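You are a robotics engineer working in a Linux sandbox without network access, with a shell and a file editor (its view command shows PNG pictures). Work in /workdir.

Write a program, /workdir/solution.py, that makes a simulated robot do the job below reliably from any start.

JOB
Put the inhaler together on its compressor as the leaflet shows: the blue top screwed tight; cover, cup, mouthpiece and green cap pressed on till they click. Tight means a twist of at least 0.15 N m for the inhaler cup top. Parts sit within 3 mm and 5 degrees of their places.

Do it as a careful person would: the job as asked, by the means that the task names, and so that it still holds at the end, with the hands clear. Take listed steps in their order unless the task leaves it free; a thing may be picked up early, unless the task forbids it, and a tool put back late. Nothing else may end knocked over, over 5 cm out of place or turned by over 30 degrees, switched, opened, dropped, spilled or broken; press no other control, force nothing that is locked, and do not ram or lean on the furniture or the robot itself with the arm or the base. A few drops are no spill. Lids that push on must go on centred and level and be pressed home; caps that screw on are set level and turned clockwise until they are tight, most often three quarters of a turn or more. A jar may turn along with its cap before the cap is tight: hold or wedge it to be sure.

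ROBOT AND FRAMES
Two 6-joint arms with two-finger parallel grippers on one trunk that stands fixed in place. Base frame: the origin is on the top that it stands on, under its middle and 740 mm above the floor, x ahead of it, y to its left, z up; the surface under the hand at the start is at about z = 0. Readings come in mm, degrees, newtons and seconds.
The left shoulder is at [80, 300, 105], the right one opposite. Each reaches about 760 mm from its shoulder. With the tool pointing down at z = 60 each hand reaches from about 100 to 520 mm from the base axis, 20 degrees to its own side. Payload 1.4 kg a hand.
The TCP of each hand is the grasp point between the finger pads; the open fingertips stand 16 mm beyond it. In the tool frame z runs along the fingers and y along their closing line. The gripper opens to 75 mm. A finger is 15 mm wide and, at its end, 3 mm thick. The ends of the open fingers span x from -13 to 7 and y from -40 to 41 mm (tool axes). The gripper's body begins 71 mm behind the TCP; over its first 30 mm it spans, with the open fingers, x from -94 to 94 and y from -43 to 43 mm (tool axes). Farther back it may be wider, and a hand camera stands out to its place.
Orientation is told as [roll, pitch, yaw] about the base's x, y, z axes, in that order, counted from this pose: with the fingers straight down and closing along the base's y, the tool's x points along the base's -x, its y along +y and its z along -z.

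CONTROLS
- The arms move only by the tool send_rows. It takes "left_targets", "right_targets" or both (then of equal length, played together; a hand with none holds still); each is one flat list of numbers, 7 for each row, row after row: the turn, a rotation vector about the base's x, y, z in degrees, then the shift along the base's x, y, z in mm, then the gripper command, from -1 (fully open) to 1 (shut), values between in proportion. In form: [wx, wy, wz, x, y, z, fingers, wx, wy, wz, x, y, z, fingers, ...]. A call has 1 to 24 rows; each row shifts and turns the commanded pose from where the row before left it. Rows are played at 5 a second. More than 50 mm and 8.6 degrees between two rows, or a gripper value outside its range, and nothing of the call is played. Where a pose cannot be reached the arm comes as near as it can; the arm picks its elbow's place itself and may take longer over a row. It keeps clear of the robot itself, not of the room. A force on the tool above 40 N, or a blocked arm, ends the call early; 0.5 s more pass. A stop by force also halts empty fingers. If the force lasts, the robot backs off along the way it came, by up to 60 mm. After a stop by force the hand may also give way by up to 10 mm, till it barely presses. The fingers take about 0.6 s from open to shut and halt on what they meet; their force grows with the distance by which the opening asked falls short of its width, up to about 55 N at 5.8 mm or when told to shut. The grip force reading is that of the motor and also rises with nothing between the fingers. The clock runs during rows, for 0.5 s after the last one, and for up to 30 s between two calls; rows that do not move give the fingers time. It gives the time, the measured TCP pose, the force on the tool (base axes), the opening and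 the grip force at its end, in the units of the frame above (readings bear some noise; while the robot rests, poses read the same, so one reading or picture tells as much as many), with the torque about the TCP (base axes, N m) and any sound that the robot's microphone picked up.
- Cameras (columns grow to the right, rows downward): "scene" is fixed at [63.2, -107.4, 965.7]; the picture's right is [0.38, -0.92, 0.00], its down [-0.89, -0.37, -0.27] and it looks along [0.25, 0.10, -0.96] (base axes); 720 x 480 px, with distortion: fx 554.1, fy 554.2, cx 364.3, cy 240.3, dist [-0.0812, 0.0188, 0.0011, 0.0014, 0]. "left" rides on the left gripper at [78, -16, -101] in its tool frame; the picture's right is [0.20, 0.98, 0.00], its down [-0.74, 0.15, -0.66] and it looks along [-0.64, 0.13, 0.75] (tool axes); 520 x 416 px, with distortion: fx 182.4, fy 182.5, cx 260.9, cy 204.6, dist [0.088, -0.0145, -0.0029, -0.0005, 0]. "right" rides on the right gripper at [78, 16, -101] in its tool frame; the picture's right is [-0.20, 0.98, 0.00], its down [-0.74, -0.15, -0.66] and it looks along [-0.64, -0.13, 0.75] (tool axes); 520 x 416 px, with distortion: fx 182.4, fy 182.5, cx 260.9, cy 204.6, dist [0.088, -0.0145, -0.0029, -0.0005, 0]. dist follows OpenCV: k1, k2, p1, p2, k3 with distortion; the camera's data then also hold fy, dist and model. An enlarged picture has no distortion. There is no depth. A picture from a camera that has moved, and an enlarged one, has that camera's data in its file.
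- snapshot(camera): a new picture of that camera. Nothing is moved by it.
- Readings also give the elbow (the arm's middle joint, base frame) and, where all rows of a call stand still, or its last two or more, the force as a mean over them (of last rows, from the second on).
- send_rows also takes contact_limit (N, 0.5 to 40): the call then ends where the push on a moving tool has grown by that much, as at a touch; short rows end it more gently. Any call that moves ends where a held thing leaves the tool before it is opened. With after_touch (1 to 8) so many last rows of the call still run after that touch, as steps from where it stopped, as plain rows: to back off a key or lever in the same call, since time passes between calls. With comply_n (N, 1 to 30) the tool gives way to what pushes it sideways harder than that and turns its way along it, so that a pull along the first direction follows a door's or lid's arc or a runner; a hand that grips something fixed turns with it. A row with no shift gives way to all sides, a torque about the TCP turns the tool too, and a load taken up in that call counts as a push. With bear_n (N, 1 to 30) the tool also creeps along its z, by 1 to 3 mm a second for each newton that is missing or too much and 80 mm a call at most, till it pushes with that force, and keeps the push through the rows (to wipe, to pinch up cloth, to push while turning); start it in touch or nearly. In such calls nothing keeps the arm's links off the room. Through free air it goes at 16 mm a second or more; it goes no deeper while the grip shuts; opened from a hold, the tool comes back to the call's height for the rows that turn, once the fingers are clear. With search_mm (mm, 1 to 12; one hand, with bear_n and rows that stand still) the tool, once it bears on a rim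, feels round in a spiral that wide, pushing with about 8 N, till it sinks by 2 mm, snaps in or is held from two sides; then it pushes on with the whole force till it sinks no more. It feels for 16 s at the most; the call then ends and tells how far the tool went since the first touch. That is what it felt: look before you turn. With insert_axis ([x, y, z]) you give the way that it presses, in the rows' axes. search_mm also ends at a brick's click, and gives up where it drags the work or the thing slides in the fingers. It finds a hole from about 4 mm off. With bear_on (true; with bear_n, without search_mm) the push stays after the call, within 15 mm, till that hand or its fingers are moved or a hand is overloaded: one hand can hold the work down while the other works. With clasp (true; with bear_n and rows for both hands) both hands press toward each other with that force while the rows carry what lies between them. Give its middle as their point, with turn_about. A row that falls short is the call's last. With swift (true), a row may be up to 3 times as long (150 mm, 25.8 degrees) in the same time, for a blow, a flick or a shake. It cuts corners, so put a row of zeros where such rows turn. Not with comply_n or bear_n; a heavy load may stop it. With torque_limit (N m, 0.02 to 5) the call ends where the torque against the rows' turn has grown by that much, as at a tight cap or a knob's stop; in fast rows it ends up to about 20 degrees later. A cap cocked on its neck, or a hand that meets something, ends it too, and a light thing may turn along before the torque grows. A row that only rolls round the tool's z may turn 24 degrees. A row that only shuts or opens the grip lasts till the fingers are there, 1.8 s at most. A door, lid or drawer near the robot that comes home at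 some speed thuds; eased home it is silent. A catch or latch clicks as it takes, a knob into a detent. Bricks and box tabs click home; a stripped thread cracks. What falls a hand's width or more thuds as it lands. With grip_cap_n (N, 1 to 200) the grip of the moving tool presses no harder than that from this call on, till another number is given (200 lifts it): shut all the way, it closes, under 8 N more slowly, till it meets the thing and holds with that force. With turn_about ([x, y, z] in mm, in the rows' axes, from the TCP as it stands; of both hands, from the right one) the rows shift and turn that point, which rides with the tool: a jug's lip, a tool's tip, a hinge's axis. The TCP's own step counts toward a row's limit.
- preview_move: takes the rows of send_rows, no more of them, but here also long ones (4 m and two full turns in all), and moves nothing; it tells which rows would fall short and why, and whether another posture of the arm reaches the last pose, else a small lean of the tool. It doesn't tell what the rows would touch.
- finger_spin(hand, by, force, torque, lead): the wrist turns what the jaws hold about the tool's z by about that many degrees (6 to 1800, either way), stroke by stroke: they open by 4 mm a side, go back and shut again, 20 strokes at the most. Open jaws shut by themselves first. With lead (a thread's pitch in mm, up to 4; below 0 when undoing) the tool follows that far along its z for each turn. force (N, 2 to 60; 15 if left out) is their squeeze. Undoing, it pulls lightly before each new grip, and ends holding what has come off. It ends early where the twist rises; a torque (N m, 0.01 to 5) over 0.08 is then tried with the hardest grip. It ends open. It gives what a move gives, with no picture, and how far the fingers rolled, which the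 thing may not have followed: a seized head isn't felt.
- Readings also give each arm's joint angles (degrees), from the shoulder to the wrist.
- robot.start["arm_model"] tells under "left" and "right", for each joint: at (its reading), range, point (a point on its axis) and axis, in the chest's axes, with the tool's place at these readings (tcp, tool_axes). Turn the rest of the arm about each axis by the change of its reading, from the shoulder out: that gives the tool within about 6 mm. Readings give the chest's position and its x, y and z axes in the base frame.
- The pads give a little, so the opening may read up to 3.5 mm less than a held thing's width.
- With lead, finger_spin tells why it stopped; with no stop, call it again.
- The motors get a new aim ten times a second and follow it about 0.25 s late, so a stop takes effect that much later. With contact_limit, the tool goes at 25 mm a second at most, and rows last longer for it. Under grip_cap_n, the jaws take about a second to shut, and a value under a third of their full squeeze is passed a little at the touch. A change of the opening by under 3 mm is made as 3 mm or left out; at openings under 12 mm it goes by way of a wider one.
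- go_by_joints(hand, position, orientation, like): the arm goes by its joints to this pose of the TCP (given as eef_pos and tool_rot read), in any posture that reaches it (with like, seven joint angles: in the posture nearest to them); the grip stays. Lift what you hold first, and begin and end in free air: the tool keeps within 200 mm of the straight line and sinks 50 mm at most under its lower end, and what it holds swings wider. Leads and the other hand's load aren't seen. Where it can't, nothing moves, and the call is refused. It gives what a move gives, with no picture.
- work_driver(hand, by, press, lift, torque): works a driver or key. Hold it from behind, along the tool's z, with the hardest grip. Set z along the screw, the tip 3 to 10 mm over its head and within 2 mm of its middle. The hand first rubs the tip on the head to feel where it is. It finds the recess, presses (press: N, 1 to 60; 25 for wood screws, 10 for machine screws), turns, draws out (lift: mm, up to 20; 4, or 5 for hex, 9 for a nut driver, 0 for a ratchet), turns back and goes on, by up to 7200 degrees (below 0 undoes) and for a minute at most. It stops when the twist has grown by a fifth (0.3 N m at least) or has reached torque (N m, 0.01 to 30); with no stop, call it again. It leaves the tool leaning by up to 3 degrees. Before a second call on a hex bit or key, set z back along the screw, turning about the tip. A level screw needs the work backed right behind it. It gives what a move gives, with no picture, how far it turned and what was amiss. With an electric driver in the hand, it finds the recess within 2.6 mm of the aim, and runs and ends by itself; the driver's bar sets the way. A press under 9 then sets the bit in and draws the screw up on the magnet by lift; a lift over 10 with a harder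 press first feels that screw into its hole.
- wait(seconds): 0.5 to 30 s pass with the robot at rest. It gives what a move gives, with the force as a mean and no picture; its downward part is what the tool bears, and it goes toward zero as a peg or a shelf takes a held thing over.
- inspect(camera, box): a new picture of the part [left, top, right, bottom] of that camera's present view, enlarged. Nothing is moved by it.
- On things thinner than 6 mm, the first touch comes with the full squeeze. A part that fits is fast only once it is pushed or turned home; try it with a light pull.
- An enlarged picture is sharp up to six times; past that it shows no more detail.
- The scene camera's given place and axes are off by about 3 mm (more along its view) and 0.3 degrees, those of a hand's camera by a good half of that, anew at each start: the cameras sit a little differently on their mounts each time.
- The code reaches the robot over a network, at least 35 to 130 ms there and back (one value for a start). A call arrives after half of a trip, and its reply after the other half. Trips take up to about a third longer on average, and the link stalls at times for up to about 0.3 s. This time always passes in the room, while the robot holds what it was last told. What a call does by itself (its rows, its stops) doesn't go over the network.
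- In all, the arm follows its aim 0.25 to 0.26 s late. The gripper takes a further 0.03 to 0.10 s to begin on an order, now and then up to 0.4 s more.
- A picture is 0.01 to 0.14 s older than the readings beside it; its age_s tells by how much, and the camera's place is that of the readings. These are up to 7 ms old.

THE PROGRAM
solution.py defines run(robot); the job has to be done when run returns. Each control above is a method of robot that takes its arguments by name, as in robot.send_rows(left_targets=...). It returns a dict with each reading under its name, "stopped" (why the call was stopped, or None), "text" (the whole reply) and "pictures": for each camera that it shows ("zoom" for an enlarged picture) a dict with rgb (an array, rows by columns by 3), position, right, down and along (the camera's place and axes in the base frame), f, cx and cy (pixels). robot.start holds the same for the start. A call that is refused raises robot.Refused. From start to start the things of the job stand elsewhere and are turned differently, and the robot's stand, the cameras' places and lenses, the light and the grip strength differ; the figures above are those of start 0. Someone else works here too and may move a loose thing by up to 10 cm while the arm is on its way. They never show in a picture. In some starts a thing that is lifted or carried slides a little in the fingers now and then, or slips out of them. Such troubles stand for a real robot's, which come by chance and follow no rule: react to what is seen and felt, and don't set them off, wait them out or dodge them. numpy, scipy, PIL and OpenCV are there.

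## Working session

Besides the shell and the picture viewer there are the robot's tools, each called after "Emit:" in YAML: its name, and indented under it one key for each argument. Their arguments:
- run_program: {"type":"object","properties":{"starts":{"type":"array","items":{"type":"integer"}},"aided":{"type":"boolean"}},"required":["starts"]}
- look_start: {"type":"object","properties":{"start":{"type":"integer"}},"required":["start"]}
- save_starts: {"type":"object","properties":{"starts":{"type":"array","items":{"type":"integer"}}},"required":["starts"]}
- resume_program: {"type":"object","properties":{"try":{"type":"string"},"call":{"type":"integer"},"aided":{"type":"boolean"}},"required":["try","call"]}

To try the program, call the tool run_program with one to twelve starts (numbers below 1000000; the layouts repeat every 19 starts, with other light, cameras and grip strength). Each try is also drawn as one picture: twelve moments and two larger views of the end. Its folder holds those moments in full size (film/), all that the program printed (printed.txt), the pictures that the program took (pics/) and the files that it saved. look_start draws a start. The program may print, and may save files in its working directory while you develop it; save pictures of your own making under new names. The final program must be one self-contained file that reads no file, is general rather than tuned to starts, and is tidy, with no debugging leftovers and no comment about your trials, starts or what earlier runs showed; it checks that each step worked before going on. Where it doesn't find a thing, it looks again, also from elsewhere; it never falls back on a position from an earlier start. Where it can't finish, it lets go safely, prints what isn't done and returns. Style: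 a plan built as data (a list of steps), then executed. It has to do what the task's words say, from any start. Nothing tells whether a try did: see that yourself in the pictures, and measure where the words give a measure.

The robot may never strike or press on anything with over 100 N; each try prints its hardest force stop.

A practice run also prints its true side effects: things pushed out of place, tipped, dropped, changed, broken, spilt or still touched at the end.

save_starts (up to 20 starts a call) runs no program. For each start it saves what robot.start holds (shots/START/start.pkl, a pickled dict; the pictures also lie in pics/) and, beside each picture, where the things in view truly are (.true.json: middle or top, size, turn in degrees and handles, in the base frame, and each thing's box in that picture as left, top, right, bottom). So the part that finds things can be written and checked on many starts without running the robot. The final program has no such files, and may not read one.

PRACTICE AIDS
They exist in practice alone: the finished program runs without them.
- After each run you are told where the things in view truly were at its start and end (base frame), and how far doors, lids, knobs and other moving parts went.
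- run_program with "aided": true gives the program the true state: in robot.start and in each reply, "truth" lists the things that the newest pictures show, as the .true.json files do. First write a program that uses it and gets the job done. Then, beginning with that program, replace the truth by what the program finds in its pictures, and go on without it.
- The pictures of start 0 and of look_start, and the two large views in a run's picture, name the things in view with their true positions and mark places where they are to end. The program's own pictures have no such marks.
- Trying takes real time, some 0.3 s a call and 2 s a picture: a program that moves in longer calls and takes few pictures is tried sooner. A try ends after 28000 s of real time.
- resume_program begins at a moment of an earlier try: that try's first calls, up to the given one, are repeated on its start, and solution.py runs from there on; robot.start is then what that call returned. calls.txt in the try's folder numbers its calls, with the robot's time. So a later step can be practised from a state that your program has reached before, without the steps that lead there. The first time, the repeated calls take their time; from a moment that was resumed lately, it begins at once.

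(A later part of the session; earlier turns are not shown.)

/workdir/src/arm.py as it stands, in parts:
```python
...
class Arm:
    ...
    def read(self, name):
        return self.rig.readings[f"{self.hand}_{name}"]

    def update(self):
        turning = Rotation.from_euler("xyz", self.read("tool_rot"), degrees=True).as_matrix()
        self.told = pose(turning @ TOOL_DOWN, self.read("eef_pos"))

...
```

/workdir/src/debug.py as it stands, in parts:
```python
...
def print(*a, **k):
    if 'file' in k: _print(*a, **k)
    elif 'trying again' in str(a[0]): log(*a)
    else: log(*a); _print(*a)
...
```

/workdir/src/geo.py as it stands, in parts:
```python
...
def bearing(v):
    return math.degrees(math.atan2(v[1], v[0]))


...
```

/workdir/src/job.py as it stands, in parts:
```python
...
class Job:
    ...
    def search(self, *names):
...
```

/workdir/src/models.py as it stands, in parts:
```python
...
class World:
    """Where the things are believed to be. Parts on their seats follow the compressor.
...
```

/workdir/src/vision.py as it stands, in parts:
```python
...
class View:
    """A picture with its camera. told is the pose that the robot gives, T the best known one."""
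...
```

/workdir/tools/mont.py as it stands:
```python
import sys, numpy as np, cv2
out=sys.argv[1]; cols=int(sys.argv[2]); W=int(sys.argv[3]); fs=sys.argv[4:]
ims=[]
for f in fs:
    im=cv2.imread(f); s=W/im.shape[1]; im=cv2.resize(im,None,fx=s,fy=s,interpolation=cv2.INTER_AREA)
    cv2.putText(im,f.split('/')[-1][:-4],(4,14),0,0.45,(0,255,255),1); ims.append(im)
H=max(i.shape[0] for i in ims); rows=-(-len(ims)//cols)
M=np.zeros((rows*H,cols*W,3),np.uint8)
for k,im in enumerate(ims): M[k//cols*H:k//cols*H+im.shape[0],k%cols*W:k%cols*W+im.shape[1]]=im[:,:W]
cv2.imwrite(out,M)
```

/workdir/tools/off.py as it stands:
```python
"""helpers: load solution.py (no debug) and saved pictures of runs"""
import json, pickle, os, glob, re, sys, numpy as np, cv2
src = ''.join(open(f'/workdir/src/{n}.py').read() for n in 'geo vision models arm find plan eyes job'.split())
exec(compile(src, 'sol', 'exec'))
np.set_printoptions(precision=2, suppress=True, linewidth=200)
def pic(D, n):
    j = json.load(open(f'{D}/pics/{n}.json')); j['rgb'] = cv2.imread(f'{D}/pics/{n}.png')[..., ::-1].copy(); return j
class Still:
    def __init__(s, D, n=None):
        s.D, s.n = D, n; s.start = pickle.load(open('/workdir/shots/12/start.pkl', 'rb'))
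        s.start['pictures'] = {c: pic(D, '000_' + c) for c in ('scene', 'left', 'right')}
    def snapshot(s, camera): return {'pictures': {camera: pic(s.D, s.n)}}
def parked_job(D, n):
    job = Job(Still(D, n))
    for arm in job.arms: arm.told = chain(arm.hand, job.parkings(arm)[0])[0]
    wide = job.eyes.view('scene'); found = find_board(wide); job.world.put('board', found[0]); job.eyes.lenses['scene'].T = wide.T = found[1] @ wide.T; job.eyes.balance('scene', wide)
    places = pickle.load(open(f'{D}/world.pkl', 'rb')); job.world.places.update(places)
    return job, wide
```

```bash
cd /workdir/runs/023_start32 && python ../../tools/mont.py /tmp/m.jpg 3 480 ov119.jpg ov120.jpg ov121.jpg ov123.jpg ov168.jpg ov176.jpg; grep -E "wide r" log.txt | tail -3 | cut -c1-170; awk '$0 ~ /^\[1143.2/{f=1} f' log.txt | cut -c1-215 | grep -vE "trying again|   (wide|close|above|trim)" | head -32
```

```text
[1021.9]   wide r ok sup 0.57 n 95 [ 3.8  1.6 -0.8] [ 0.4 -0.3  0.7] err [ 0.   0.5  0.2 -0.9 -0.4 -0.9 -7.6 -1.2  3.4] ov163
[1055.3]   wide r ok sup 0.47 n 127 [-4.   1.4 -0.3] [ 0.4  1.1 -0.5] err [-0.2  0.4  0.3 -1.6 -0.  -1.9 -8.3 -0.4  2.7] ov167
[1088.4]   wide r ok sup 0.75 n 127 [-0.4 -2.4  0.4] [-0.6 -0.2  0.1] err [-0.3  0.5  0.3 -1.7 -0.6 -1.9 -7.6 -0.1  2.8] ov171
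[1143.2]   atpick [-2.1  2.8 -1.4] F [-2.   4.  -0.8]
[1145.7] SETBACK out of the left arm's reach
[1147.8] SETBACK out of the left arm's reach
[1149.0] plan mouthpiece left final w 28.9 alpha 60 h 14 q [ 60  64  29  59 103   9] [ 78  27  91  66 151 -85] 5.9s
[1165.7]   grip mouthpiece sup 0.06/0.06 n 259 [-0.  0. -0.] [0. 0. 0.] op 27.5 23.9 ov178
[1165.7] seat mouthpiece miss [ 3.   0.5 27. ] tilt 0.5 yaw 30.2 ERR -16.7 -5.4 0.1 truetilt 53 trueyaw 56.0
[1175.1]   grip mouthpiece sup 0.05/0.05 n 294 [ 0. -0. -0.] [0. 0. 0.] op 27.5 24.7 ov182
[1175.1] seat mouthpiece miss [ 0.2  1.  21.4] tilt 3.0 yaw 30.8 ERR -15.4 -7.8 0.7 truetilt 55 trueyaw 54.0
[1186.5]   grip mouthpiece sup 0.07/0.05 n 298 [0. 0. 0.] [0. 0. 0.] op 27.5 24.2 ov187
[1186.5] seat mouthpiece miss [ 1.5  1.3 19.3] tilt 0.6 yaw 30.3 ERR -17.1 -5.9 0.3 truetilt 53 trueyaw 56.0
[1194.2]   grip mouthpiece sup 0.06/0.04 n 299 [0. 0. 0.] [0. 0. 0.] op 27.5 24.0 ov191
[1194.2] seat mouthpiece miss [ 0.9  1.3 19.7] tilt 1.7 yaw 30.3 ERR -16.1 -5.9 -0.2 truetilt 55 trueyaw 57.0
[1205.3]   grip mouthpiece sup 0.05/0.05 n 286 [-0. -0. -0.] [0. 0. 0.] op 27.2 23.4 ov195
[1205.3] seat mouthpiece miss [ 0.8  2.1 20.4] tilt 1.5 yaw 30.4 ERR -17.3 -6.8 0.1 truetilt 57 trueyaw 56.0
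[1213.9]   push dip [ 0.8 -1.1  9.6] F [-0.3  1.7  1.8] op 27.2
[1215.9]   push line [ 0.  -1.   4.1] F [ 0.  -5.5  1.4] op 27.2
[1217.3]    >> send_rows None thud
[1219.8] onseat mouthpiece none ov202 ov203 mouthpiece true [359.0, 60.0, 21.0] yaw 62.0 tilt 90 z [2.0, 39.0]
[1219.8] SETBACK the mouthpiece isn't on its seat
[1224.9] SETBACK out of the left arm's reach
[1239.7] onseat mouthpiece none ov204 mouthpiece true [359.0, 60.0, 21.0] yaw 62.0 tilt 90 z [2.0, 39.0]
[1239.7]  recognise mouthpiece 0.79 [367.6  74.6  22.2] tilt 90 dir -32 0.9s ov205 mouthpiece true [359.0, 60.0, 21.0] yaw 62.0 tilt 90 z [2.0, 39.0]
[1239.7] plan mouthpiece left final w 28.9 alpha 90 h 2 q [31 32 85 64 81 -1] [ 32   3 145 -58  32   0] 7.6s
[1258.4]  recognise mouthpiece 0.70 [366.2  74.3  22.9] tilt 90 dir -31 0.8s ov207 mouthpiece true [359.0, 60.0, 21.0] yaw 62.0 tilt 90 z [2.0, 39.0]
[1265.9]   atpick [ 0.2 -0.1  0.3] F [-1.2  0.7  0. ]
[1270.6]   grip mouthpiece sup 0.49/0.49 n 204 [-0.2 -0.2 -2.1] [-1.1  3.  -0.4] op 27.5 24.6 ov208
[1280.1]   grip mouthpiece sup 0.48/0.48 n 89 [ 0.5 -0.3 -0.3] [-0.   2.1 -0.4] op 27.5 24.5 
[1280.1] seat mouthpiece miss [-4.5 -1.5 70.8] tilt 2.1 yaw 120.3 ERR 0.9 0.4 -0.5 truetilt 1 trueyaw 121.0
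[1293.8]   grip mouthpiece sup 0.38/0.44 n 125 [-0.1  0.4  0.7] [ 0.3 -1.2  0.6] op 27.5 25.2 
[1293.8] seat mouthpiece miss [-1.8  1.4 21.9] tilt 1.2 yaw 119.8 ERR -0.4 0.1 -0.4 truetilt 2 trueyaw 120.0
[1301.5]   grip mouthpiece sup 0.44/0.44 n 130 [-0.5 -0.  -0.8] [ 0.6  1.9 -0.2] op 27.5 24.6 
[1301.5] seat mouthpiece miss [-0.5  1.5 19.8] tilt 1.4 yaw 119.3 ERR 0.2 0.3 -0.5 truetilt 2 trueyaw 120.0
```

View /tmp/m.jpg

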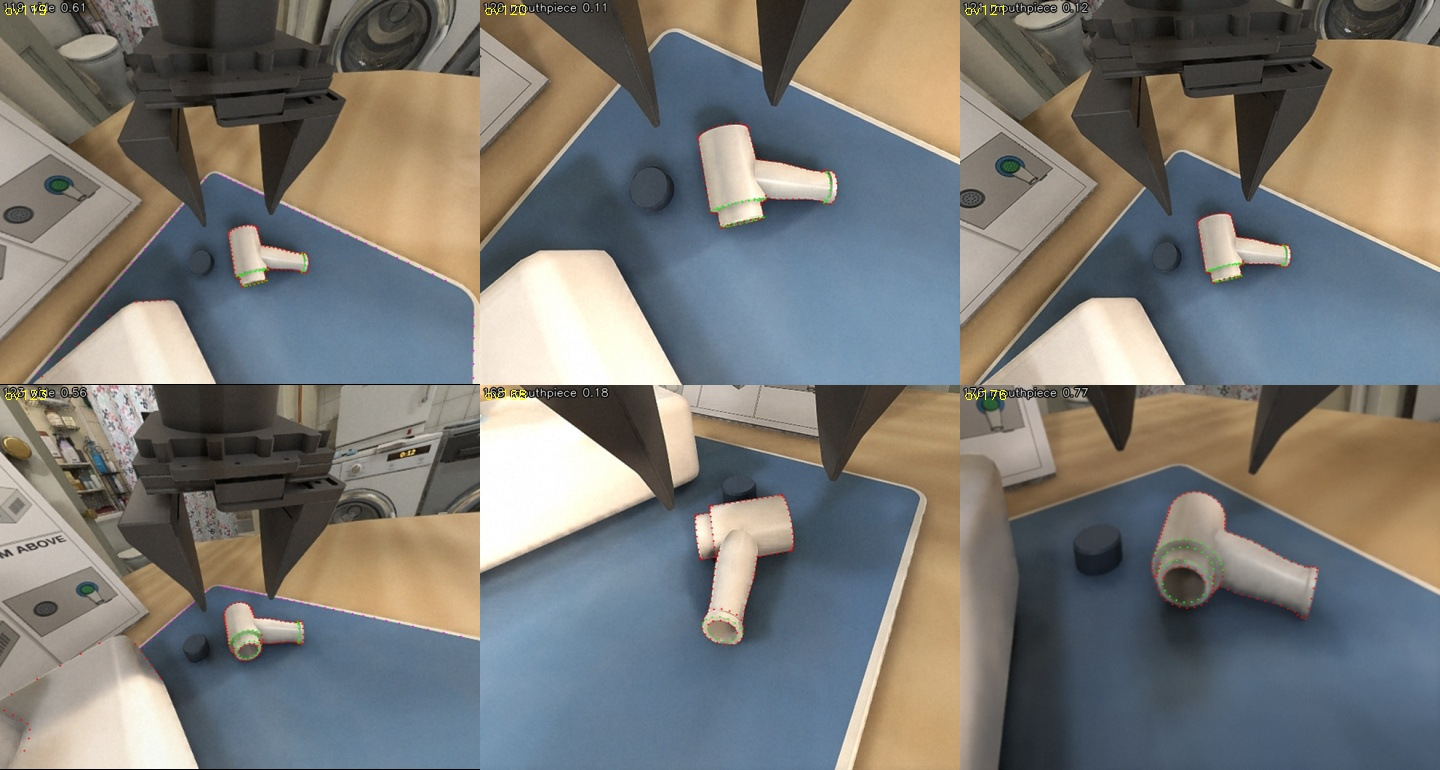

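```bash
cd /workdir && grep -n "676.7 s\|676.8 s\|67[6-8].[0-9] s" runs/023_start32/calls.txt | head; cat > tools/t20.py <<'EOF'
exec(open('/workdir/tools/off.py').read())
# raw colours of mat and white in the start pictures of all saved starts and in hand pictures of run 32
D='runs/023_start32'
names=[os.path.basename(f)[:-4] for f in sorted(glob.glob(D+'/pics/*_right.png')+glob.glob(D+'/pics/*_left.png')+glob.glob(D+'/pics/*_scene.png'))]
for n in names[::4]:
    f=View(pic(D,n)).features.reshape(-1,3)
    mat=f[(f[:,2]<-0.15)&(f[:,1]<-0.1)]
    br=f[(f[:,0]>-0.3)&(f[:,0]<-0.02)&(abs(f[:,1])<0.15)&(abs(f[:,2])<0.25)]
    print(n, 'mat',len(mat), np.median(mat,0) if len(mat) else '', 'white', len(br), np.median(br,0) if len(br) else '')
EOF
python tools/t20.py
```

```text
350:350 676.7 s go_by_joints
351:351 676.8 s snapshot
352:352 678.0 s inspect
000_left mat 38193 [-0.81 -0.18 -0.24] white 23165 [-0.21  0.07  0.1 ]
024_right mat 43651 [-0.97 -0.17 -0.2 ] white 14459 [-0.2   0.06  0.15]
067_right mat 53104 [-1.04 -0.17 -0.22] white 39865 [-0.16  0.06  0.12]
117_right mat 5366 [-1.19 -0.17 -0.2 ] white 51605 [-0.19  0.05  0.12]
152_left mat 47569 [-0.85 -0.18 -0.25] white 10703 [-0.17  0.06  0.09]
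194_left mat 618 [-0.76 -0.14 -0.24] white 18536 [-0.19  0.05  0.08]
232_left mat 9837 [-0.84 -0.16 -0.24] white 29548 [-0.2   0.05  0.08]
264_left mat 14799 [-1.05 -0.17 -0.24] white 27710 [-0.19  0.05  0.08]
294_left mat 19148 [-1.07 -0.17 -0.22] white 33541 [-0.2   0.07  0.1 ]
398_right mat 51797 [-0.68 -0.18 -0.24] white 13925 [-0.13  0.05  0.1 ]
418_right mat 51295 [-0.66 -0.18 -0.23] white 21552 [-0.19  0.05  0.09]
442_right mat 30812 [-0.83 -0.18 -0.25] white 18033 [-0.23  0.04  0.1 ]
464_right mat 50019 [-0.64 -0.18 -0.24] white 13951 [-0.2   0.05  0.09]
489_right mat 52847 [-0.63 -0.18 -0.23] white 22082 [-0.18  0.05  0.07]
511_right mat 29596 [-0.97 -0.18 -0.24] white 9276 [-0.24  0.05  0.09]
535_right mat 49698 [-0.68 -0.19 -0.25] white 16624 [-0.2   0.05  0.11]
559_left mat 35126 [-0.83 -0.17 -0.25] white 29803 [-0.2   0.06  0.09]
603_left mat 32335 [-0.75 -0.18 -0.24] white 27925 [-0.17  0.06  0.08]
638_left mat 87748 [-0.74 -0.19 -0.26] white 27359 [-0.18  0.07  0.1 ]
672_left mat 2889 [-1.05 -0.41 -0.38] white 27812 [-0.23  0.05  0.09]
716_left mat 3539 [-0.86 -0.41 -0.4 ] white 23985 [-0.2   0.06  0.1 ]
747_left mat 15297 [-0.84 -0.17 -0.24] white 35372 [-0.19  0.06  0.08]
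783_left mat 14101 [-0.82 -0.17 -0.24] white 28633 [-0.21  0.06  0.08]
```

```bash
cd /workdir && ls runs/023_start32/pics | grep -E "^(39[0-9]|40[0-2])_.*png" | tr '\n' ' '; cat > tools/t21.py <<'EOF'
exec(open('/workdir/tools/off.py').read())
D='runs/023_start32'
W=World(); W.places.update(pickle.load(open(D+'/world.pkl','rb')))
print({k:v[:3,3].round() for k,v in W.places.items()}, bearing(W.places['leaflet'][:3,0]))
v=View(pic(D,'399_zoom')); print(v.eye, v.rgb.shape)
h,w=v.rgb.shape[:2]
f=v.features[::-1,::-1]
for (x,y) in ((725/480-1,150/384),(790/480-1,180/384),(560/480-1,320/384),(800/480-1,300/384)): print(f[int(y*h),int(x*w)], v.rgb[::-1,::-1][int(y*h),int(x*w)])
EOF
python tools/t21.py; grep -E "wide r" runs/023_start32/log.txt | cut -c1-60 | head -20
```

```text
390_zoom.png 398_right.png 399_zoom.png 400_zoom.png {'plates': array([0., 0., 0.]), 'peg': array([ 401., -149.,    0.]), 'board': array([337.,  12.,  -0.]), 'compressor': array([341., -40.,  -0.]), 'leaflet': array([525.,  45.,   0.]), 'cone': array([414., 176.,   8.]), 'cap': array([284., 331.,  -0.]), 'top': array([ 440., -221.,    8.]), 'filter': array([249., 110.,   8.]), 'mouthpiece': array([ 380., -193.,   24.]), 'cover': array([422., 249.,   8.]), 'cup': array([229.,  32.,  26.])} -90.5
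[ 347.9 -149.7  190.6] (417, 520, 3)
[-0.2   0.06  0.11] [210 196 179]
[-0.03  0.05  0.1 ] [246 234 217]
[0.05 0.   0.01] [255 255 252]
[-0.48 -0.2  -0.25] [118 147 172]
[  37.0]   wide r ok sup 0.80 n 89 [ 1.6 -5.1  5.5] [ 0.1 -0
[  70.3]   wide r ok sup 0.88 n 158 [ 5.4  2.5 -2. ] [ 0.3  
[  77.8]   wide r ok sup 0.88 n 146 [-0.1  0.4  0.9] [ 0.  -
[  87.0]   wide r ok sup 0.78 n 187 [ 0.5 -0.8  1.2] [-0.2 -
[  98.8]   wide r ok sup 0.74 n 103 [-1.8  5.5  6.2] [ 0.6 -
[ 119.9]   wide r ok sup 0.72 n 192 [-2.5 -1.8 -3.2] [-0.6  
[ 133.7]   wide r ok sup 0.70 n 174 [-0.9  0.   0.2] [ 0.2 -
[ 139.7]   wide r ok sup 0.77 n 110 [-0.3  0.4  0.3] [ 0.1 -
[ 157.8]   wide r ok sup 0.76 n 138 [ 0.7 -1.4  0.8] [ 0.2 -
[ 186.8]   wide r ok sup 0.83 n 166 [ 0.5  1.3 -0.1] [0.1 0.
[ 676.7]   wide r ok sup 0.61 n 110 [-3.2 -0.2 -1.3] [ 0.2 -
[ 704.6]   wide r ok sup 0.56 n 98 [ 2.8 -2.2 -2.3] [-0.4 -0
[ 732.1]   wide r ok sup 0.57 n 96 [ 0.2 -0.  -0.1] [0. 0. 0
[ 760.2]   wide r ok sup 0.64 n 103 [-4.4  2.4  4.6] [ 0.8  
[ 796.4]   wide r ok sup 0.74 n 133 [ 0.7 -3.5 -1. ] [-1.   
[ 828.9]   wide r ok sup 0.57 n 96 [ 3.7  1.  -1.3] [ 0.1 -0
[ 856.9]   wide r ok sup 0.64 n 102 [-4.2  2.4  4.3] [ 0.7  
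[ 891.6]   wide r ok sup 0.70 n 126 [-0.6 -4.2 -0.2] [-1.   
[ 927.4]   wide r ok sup 0.57 n 93 [ 5.3  2.4 -0.4] [ 0.3 -0
[ 954.8]   wide r ok sup 0.64 n 104 [-4.2  1.6  3.1] [0.7 0.
```

```bash
cd /workdir && show(){ grep -B$3 -A$4 -m1 "$2" runs/023_start$1/log.txt | cut -c1-${5:-190}; echo; }; show 30 "fell short" 3 0 420; grep -E "^ 17[89]|^ 187" runs/023_start30/trace.txt | cut -c1-150; show 22 "cone isn't" 4 4; show 33 "compressor isn't" 4 5; show 36 "out of the left" 5 12; grep -h "  grip" runs/023_start*/log.txt | python -c "
import sys,re,numpy as np,collections
d=collections.defaultdict(list)
for l in sys.stdin:
    m=re.search(r'grip (\w+) sup ([\d.]+)/([\d.]+) n (\d+)',l); d[m.group(1)].append((max(float(m.group(2)),float(m.group(3))),int(m.group(4))))
for k,v in d.items(): v=np.array(v); print(k,len(v),np.percentile(v[:,0],[0,2,10,50,90]).round(2),np.percentile(v[:,1],[0,5,50]))"
```

```text
[ 173.4] onseat cover 0.47 [-0.4 -0.2  0.3] tilt 0.2 yaw -120.2 0s ov049 cover true [342.0, 129.0, 89.0] yaw -103.0 tilt 0 z [76.0, 102.0] 
[ 173.4] DONE cover real 210
[ 173.4] plan cup left final w 37.8 alpha 60 h 35 q [39 40 81 69 58 39] [ 39 -20 137  23 140  39] 1.5s
[ 179.8] SETBACK the left arm fell short t: 179.0 | left_eef_pos: [300.2, 8.0, 81.9] | left_tool_rot: [-16.2, 24.3, 0.1] | left_contact_force: [-3.6, 5.3, 6.0] | left_mean force: [-3.48, 5.99, 5.74] | left_ft_torque: [0.59, -0.64, 0.21] | left_opening: 71.9 | left_finger_force: 1.4 | left_joint angles: [35.4, 39.1, 0.0, 70.9, 80.3, 62.9, 36.5] | left_elbow: [212.1, 192.1, 309.8] | right_eef_pos: [92.8, -499.3, 148.4]

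 179.0 l play2/follow/go              lag  -0.79  -2.39  -0.77   2.17   4.48   1.43 | moved   4.82  26.34 -13.88   4.22 -35.21 -12.65 | slack   0.29  
 187.2 l play2/follow/go              lag  -0.98  -2.77  -2.09   1.64   2.97  -0.12 | moved   1.64  -1.36   8.87  -7.63  -1.86   1.27 | slack   0.31  
[ 346.7]   push line [ 1.2 -0.8  0.5] F [ 3.6 -6.5  2. ] op 10.5
[ 350.4]   wide l ok sup 0.62 n 251 [1.6 1.2 0.3] [ 0.  -0.   0.1] err [  0.8   0.2  -0.1  -0.9   2.7   3.4 -10.5   4.5  -3.4] ov094
[ 350.4]   close l ok sup 0.59 n 187 [0.5 0.5 0.2] [-0.   0.2  0. ] err [  0.9   0.1   0.   -1.    2.7   3.4 -10.9   4.1  -3.5] ov095 ov096
[ 350.4] onseat cone none ov097 cone true [339.0, -130.0, 115.0] yaw -166.0 tilt 0 z [92.0, 138.0]
[ 350.4] SETBACK the cone isn't on its seat
[ 350.4] cone: the cone isn't on its seat; trying again
[ 362.6] onseat cone 0.52 [ 0.1  0.3 -0.3] tilt 0.2 yaw 0.0 0s ov098 cone true [339.0, -130.0, 115.0] yaw -166.0 tilt 0 z [92.0, 138.0] 
[ 362.6] DONE cone real 469
[ 362.6] plan top right final w 22.7 alpha 40 h 44 q [  1   7 119  24 117  39] [ 24 -11 112  45  68 -30] 3.0s

[ 863.9]   trim [-0.  -0.1 -0.1] F [-1.3 -0.2 -1.4]
[ 863.9]   wide r ok sup 0.59 n 195 [-2.2  1.8  0.3] [-0.1 -0.1  0.3] err [ 0.8 -0.3  0.6  3.4  2.1 -2.1 11.6  3.7 -4.9] ov187
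[ 863.9]   grip cap sup 0.61/0.61 n 92 [-0.  -0.   0.1] [ 0.  0. -0.] op 27.9 21.5 
[ 863.9]   close r FAIL sup 0.26 n 269 [-0.9  0.2  0.6] [0.4 0.5 0.1] err [ 0.8 -0.3  0.6  3.4  2.1 -2.1 11.6  3.7 -4.9] ov188 ov189
[ 863.9] SETBACK the compressor isn't where it was
[ 863.9] cap: the compressor isn't where it was; trying again
[ 880.1] compressor [362.2  46.9  -0. ] -98.2 ov190 compressor true [367.0, 50.0, 49.0] yaw -98.0 tilt 0 z [8.0, 89.0]
[ 880.1] plan cap right final w 28.8 alpha 30 h 18 q [-70 -15 110  74  90   0] [ 43  17  69  62  76 -18] 4.2s
[ 897.5]   wide r ok sup 0.71 n 187 [-1.1  2.   0.1] [0.5 0.5 1.1] err [ 0.8 -0.4  0.6  3.3  3.2 -1.5 10.6  3.9 -5.3] ov191
[ 897.5]   grip cap sup 0.58/0.58 n 93 [-0.2  0.   0.3] [-0.1 -0.1  0.1] op 27.9 21.3 

[ 239.3] DONE cup real 330
[ 239.3] plan cone left final w 12.0 alpha 30 h 51 q [ 41  53  44  55  79 -17] [ 45  23  73  63  67 -44] 0.5s
[ 246.5]   wide l ok sup 0.69 n 147 [ 0.7 -3.  -5.2] [ 0.5 -0.3 -0.2] err [ 1.   0.1 -0.5 -0.2  1.5  1.4 -5.1 -4.9 -4.9] ov071
[ 246.5]  recognise cone 0.74 [463.6 -96.1  27.9] tilt 1 dir -29 0.4s ov072 cone true [465.0, -86.0, 31.0] yaw 66.0 tilt 0 z [8.0, 54.0]
[ 262.2]   atpick [ 1.6 -0.2 -1.3] F [ 4.5 -4.8  1.2]
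[ 265.2] SETBACK out of the left arm's reach
[ 265.2] cone: out of the left arm's reach; trying again
[ 267.2] SETBACK out of the left arm's reach
[ 268.3] plan cone left final w 12.0 alpha 30 h 49 q [ 41  58  32  61  79 -17] [ 45  24  72  63  67 -44] 1.5s
[ 274.9]   wide l ok sup 0.64 n 189 [-2.  -1.7 -0.8] [ 0.1  0.3 -0.2] err [ 0.9  0.1 -0.6 -0.3  1.7  1.4 -4.8 -4.2 -5. ] ov073
[ 274.9]   grip cone sup 0.22/0.15 n 100 [ 0. -0. -0.] [0. 0. 0.] op 10.9 10.0 ov074
[ 274.9]   close l ok sup 0.51 n 162 [ 0.  -0.2 -0.2] [0.  0.1 0. ] err [ 0.9  0.1 -0.7 -0.3  1.8  1.4 -5.  -4.1 -5.2] ov075 ov076
[ 274.9] seat cone miss [-0.5  1.6 42.8] tilt 0.4  ERR 2.4 -1.1 5.8 truetilt 8
[ 289.6]   trim [ 0.2  0.  -0.3] F [ 0.7 -0.4  0. ]
[ 289.6]   wide l ok sup 0.66 n 188 [ 0.4 -0.2  0.2] [ 0.  -0.1 -0. ] err [ 0.9  0.1 -0.7 -0.3  1.7  1.4 -5.  -4.1 -5.2] ov077
[ 289.6]   grip cone sup 0.25/0.27 n 85 [0. 0. 0.] [0. 0. 0.] op 10.9 9.7 ov078
[ 289.6]   close l ok sup 0.54 n 163 [ 0.5 -0.  -0. ] [-0.  0.  0.] err [ 0.9  0.  -0.6 -0.2  1.7  1.4 -5.2 -4.1 -5.3] ov079 ov080
[ 289.6] seat cone miss [-1.5 -0.5 38.5] tilt 0.4  ERR 2.3 -0.9 5.5 truetilt 8

filter 80 [0.43 0.49 0.57 0.68 0.75] [38.  46.7 65.5]
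cover 62 [0.37 0.43 0.45 0.52 0.64] [101.   103.05 130.5 ]
cup 64 [0.34 0.35 0.37 0.45 0.51] [ 95.  104.6 146. ]
cone 96 [0.22 0.27 0.5  0.57 0.68] [44.   45.75 85.  ]
top 53 [0.31 0.32 0.37 0.44 0.46] [117.  137.2 183. ]
mouthpiece 93 [0.05 0.06 0.44 0.49 0.58] [ 66.  124.6 231. ]
cap 57 [0.34 0.4  0.49 0.56 0.61] [77. 78. 97.]
```

```bash
cd /workdir/runs && grep -A8 -m1 "fell short" 023_start30/log.txt | cut -c1-170 | tail -7; python ../tools/mont.py /tmp/m.jpg 3 500 023_start22/ov097.jpg 023_start33/ov188.jpg 023_start33/ov189.jpg 023_start36/ov072.jpg 023_start36/ov074.jpg $(grep -m1 "onseat cover none" 023_start32/log.txt | grep -o "ov[0-9]*" | sed 's|^|023_start32/|; s|$|.jpg|')
```

```text
[ 184.4] plan cup left final w 37.8 alpha 60 h 35 q [39 40 81 69 58 39] [ 39 -20 137  23 140  39] 1.6s
[ 188.0] SETBACK the left arm fell short t: 187.2 | left_eef_pos: [299.7, 6.0, 84.4] | left_tool_rot: [-18.1, 24.6, -0.8] | left_contact_force: [6.0, 1.2, 13.3] | left_me
[ 188.0] cup: the left arm fell short; trying again
[ 192.6] plan cup left via [257.  -17.   26.9] tilt 90 w 37.8 alpha 90 h 11 q [  66   22   99   59   90 -107] [57 33 83 64 90  8] 10.5s
[ 210.6]   wide l ok sup 0.86 n 88 [-1.9 -1.3  3. ] [-1.1  0.2  0. ] err [-0.7 -0.1  0.7  0.4  0.3  3.2 -2.9 -0.7 -3.9] ov050
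[ 210.6]  recognise cup 0.70 [258.9 -10.3  28.1] tilt 90 dir 11 0.4s ov051 cup true [261.0, -12.0, 27.0] yaw 101.0 tilt 90 z [5.0, 49.0]
[ 215.3]   atpick [ 0.1  0.1 -0.6] F [0.  1.3 0.1][ WARN:0@0.029] global loadsave.cpp:275 findDecoder imread_('023_start32/ov.jpg'): can't open/read file: check file path/integrity
Traceback (most recent call last):
  File "/workdir/runs/../tools/mont.py", line 5, in <module>
    im=cv2.imread(f); s=W/im.shape[1]; im=cv2.resize(im,None,fx=s,fy=s,interpolation=cv2.INTER_AREA)
                          ^^^^^^^^
AttributeError: 'NoneType' object has no attribute 'shape'
```

View /tmp/m.jpg

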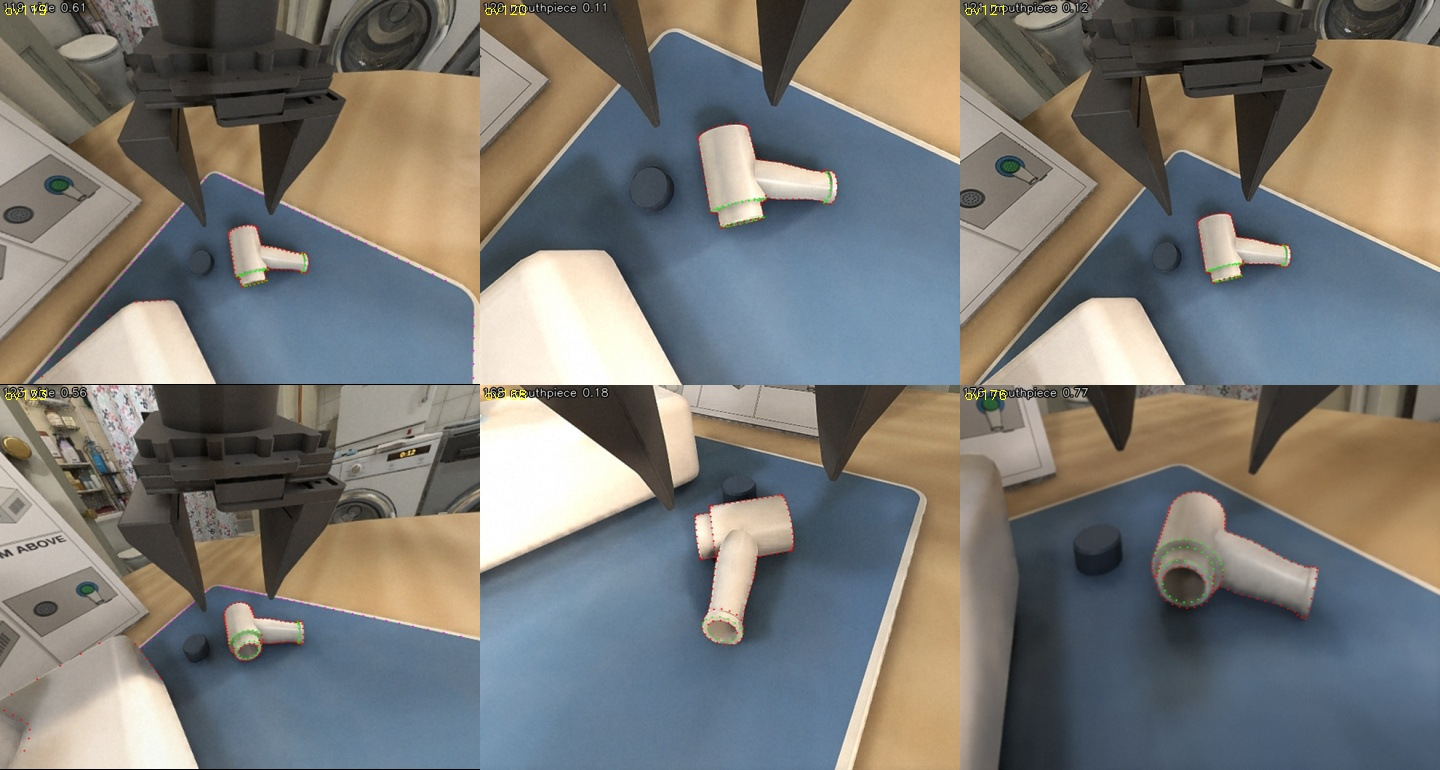

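```bash
cd /workdir/runs && python ../tools/mont.py /tmp/m2.jpg 3 480 023_start22/ov097.jpg 023_start33/ov188.jpg 023_start33/ov189.jpg 023_start36/ov074.jpg 023_start30/ov048.jpg $(grep -m1 "onseat cover none" 023_start32/log.txt | grep -oE "ov[0-9]{3}" | sed 's|^|023_start32/|; s|$|.jpg|'); grep -E "wide l|close l" 023_start30/log.txt | sed -n 18,24p | cut -c1-150
```

```text
[ 141.3]   close l ok sup 0.78 n 166 [-0.2 -0.8 -0.3] [ 0.   0.2 -0. ] err [-0.6 -0.4  0.7  0.1  0.   3.3 -2.9  1.3 -2.8] ov038 ov039
[ 148.7]   wide l ok sup 0.90 n 138 [0.6 1.3 0.3] [ 0.  -0.1  0.2] err [-0.6 -0.4  0.7  0.2 -0.1  3.2 -2.9  1.2 -2.8] ov040
[ 148.7]   close l ok sup 0.85 n 79 [0.2 0.8 0. ] [0.2 0.1 0. ] err [-0.6 -0.4  0.7  0.1 -0.2  3.3 -3.   1.2 -2.9] ov041 ov042
[ 155.8]   wide l ok sup 0.89 n 140 [ 0.3 -0.  -0.2] [-0.1  0.  -0. ] err [-0.6 -0.4  0.7  0.1 -0.2  3.3 -3.   1.2 -2.9] ov043
[ 155.8]   close l ok sup 0.81 n 88 [-0.4 -0.4 -0.1] [ 0.1  0.1 -0.1] err [-0.6 -0.5  0.7  0.1 -0.2  3.3 -2.9  1.3 -2.9] ov044 ov045
[ 173.4]   wide l ok sup 0.85 n 190 [0.3 0.7 0.7] [-0.1 -0.2  0. ] err [-0.6 -0.4  0.7  0.1 -0.2  3.3 -2.9  1.2 -2.9] ov046
[ 173.4]   close l ok sup 0.95 n 69 [-0.1  0.2  0.2] [ 0.  0. -0.] err [-0.6 -0.4  0.7  0.  -0.3  3.3 -2.9  1.1 -2.9] ov047 ov048
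```

View /tmp/m2.jpg

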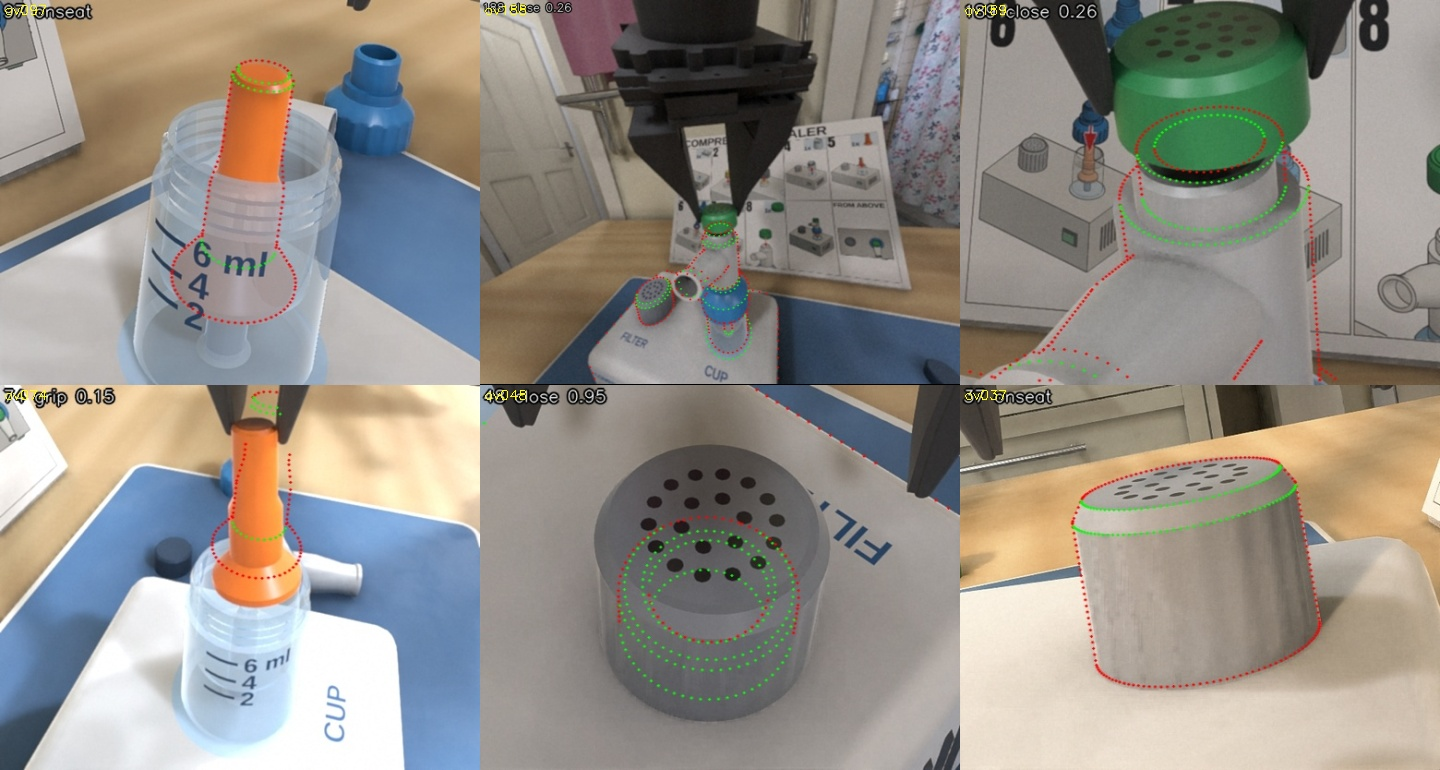

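```bash
cd /workdir && ls && wc -l src/*.py debug.py && cat src/job.py
```

```text
ba_small.pkl
build.sh
pics
runs
shots
solution.py
src
src_bak_018
src_bak_ctx7
start0
tools
worlds
   190 src/arm.py
   161 src/debug.py
    18 src/e1.py
    31 src/e2.py
    26 src/e3.py
    23 src/e4.py
    37 src/e5.py
    20 src/e6.py
    34 src/exp_common.py
   240 src/eyes.py
   192 src/find.py
   182 src/geo.py
   394 src/job.py
   210 src/models.py
   289 src/plan.py
     1 src/two.py
   447 src/vision.py
    24 src/x1.py
    44 src/x2.py
    40 src/x3.py
  2603 totalwc: debug.py: No such file or directory
```

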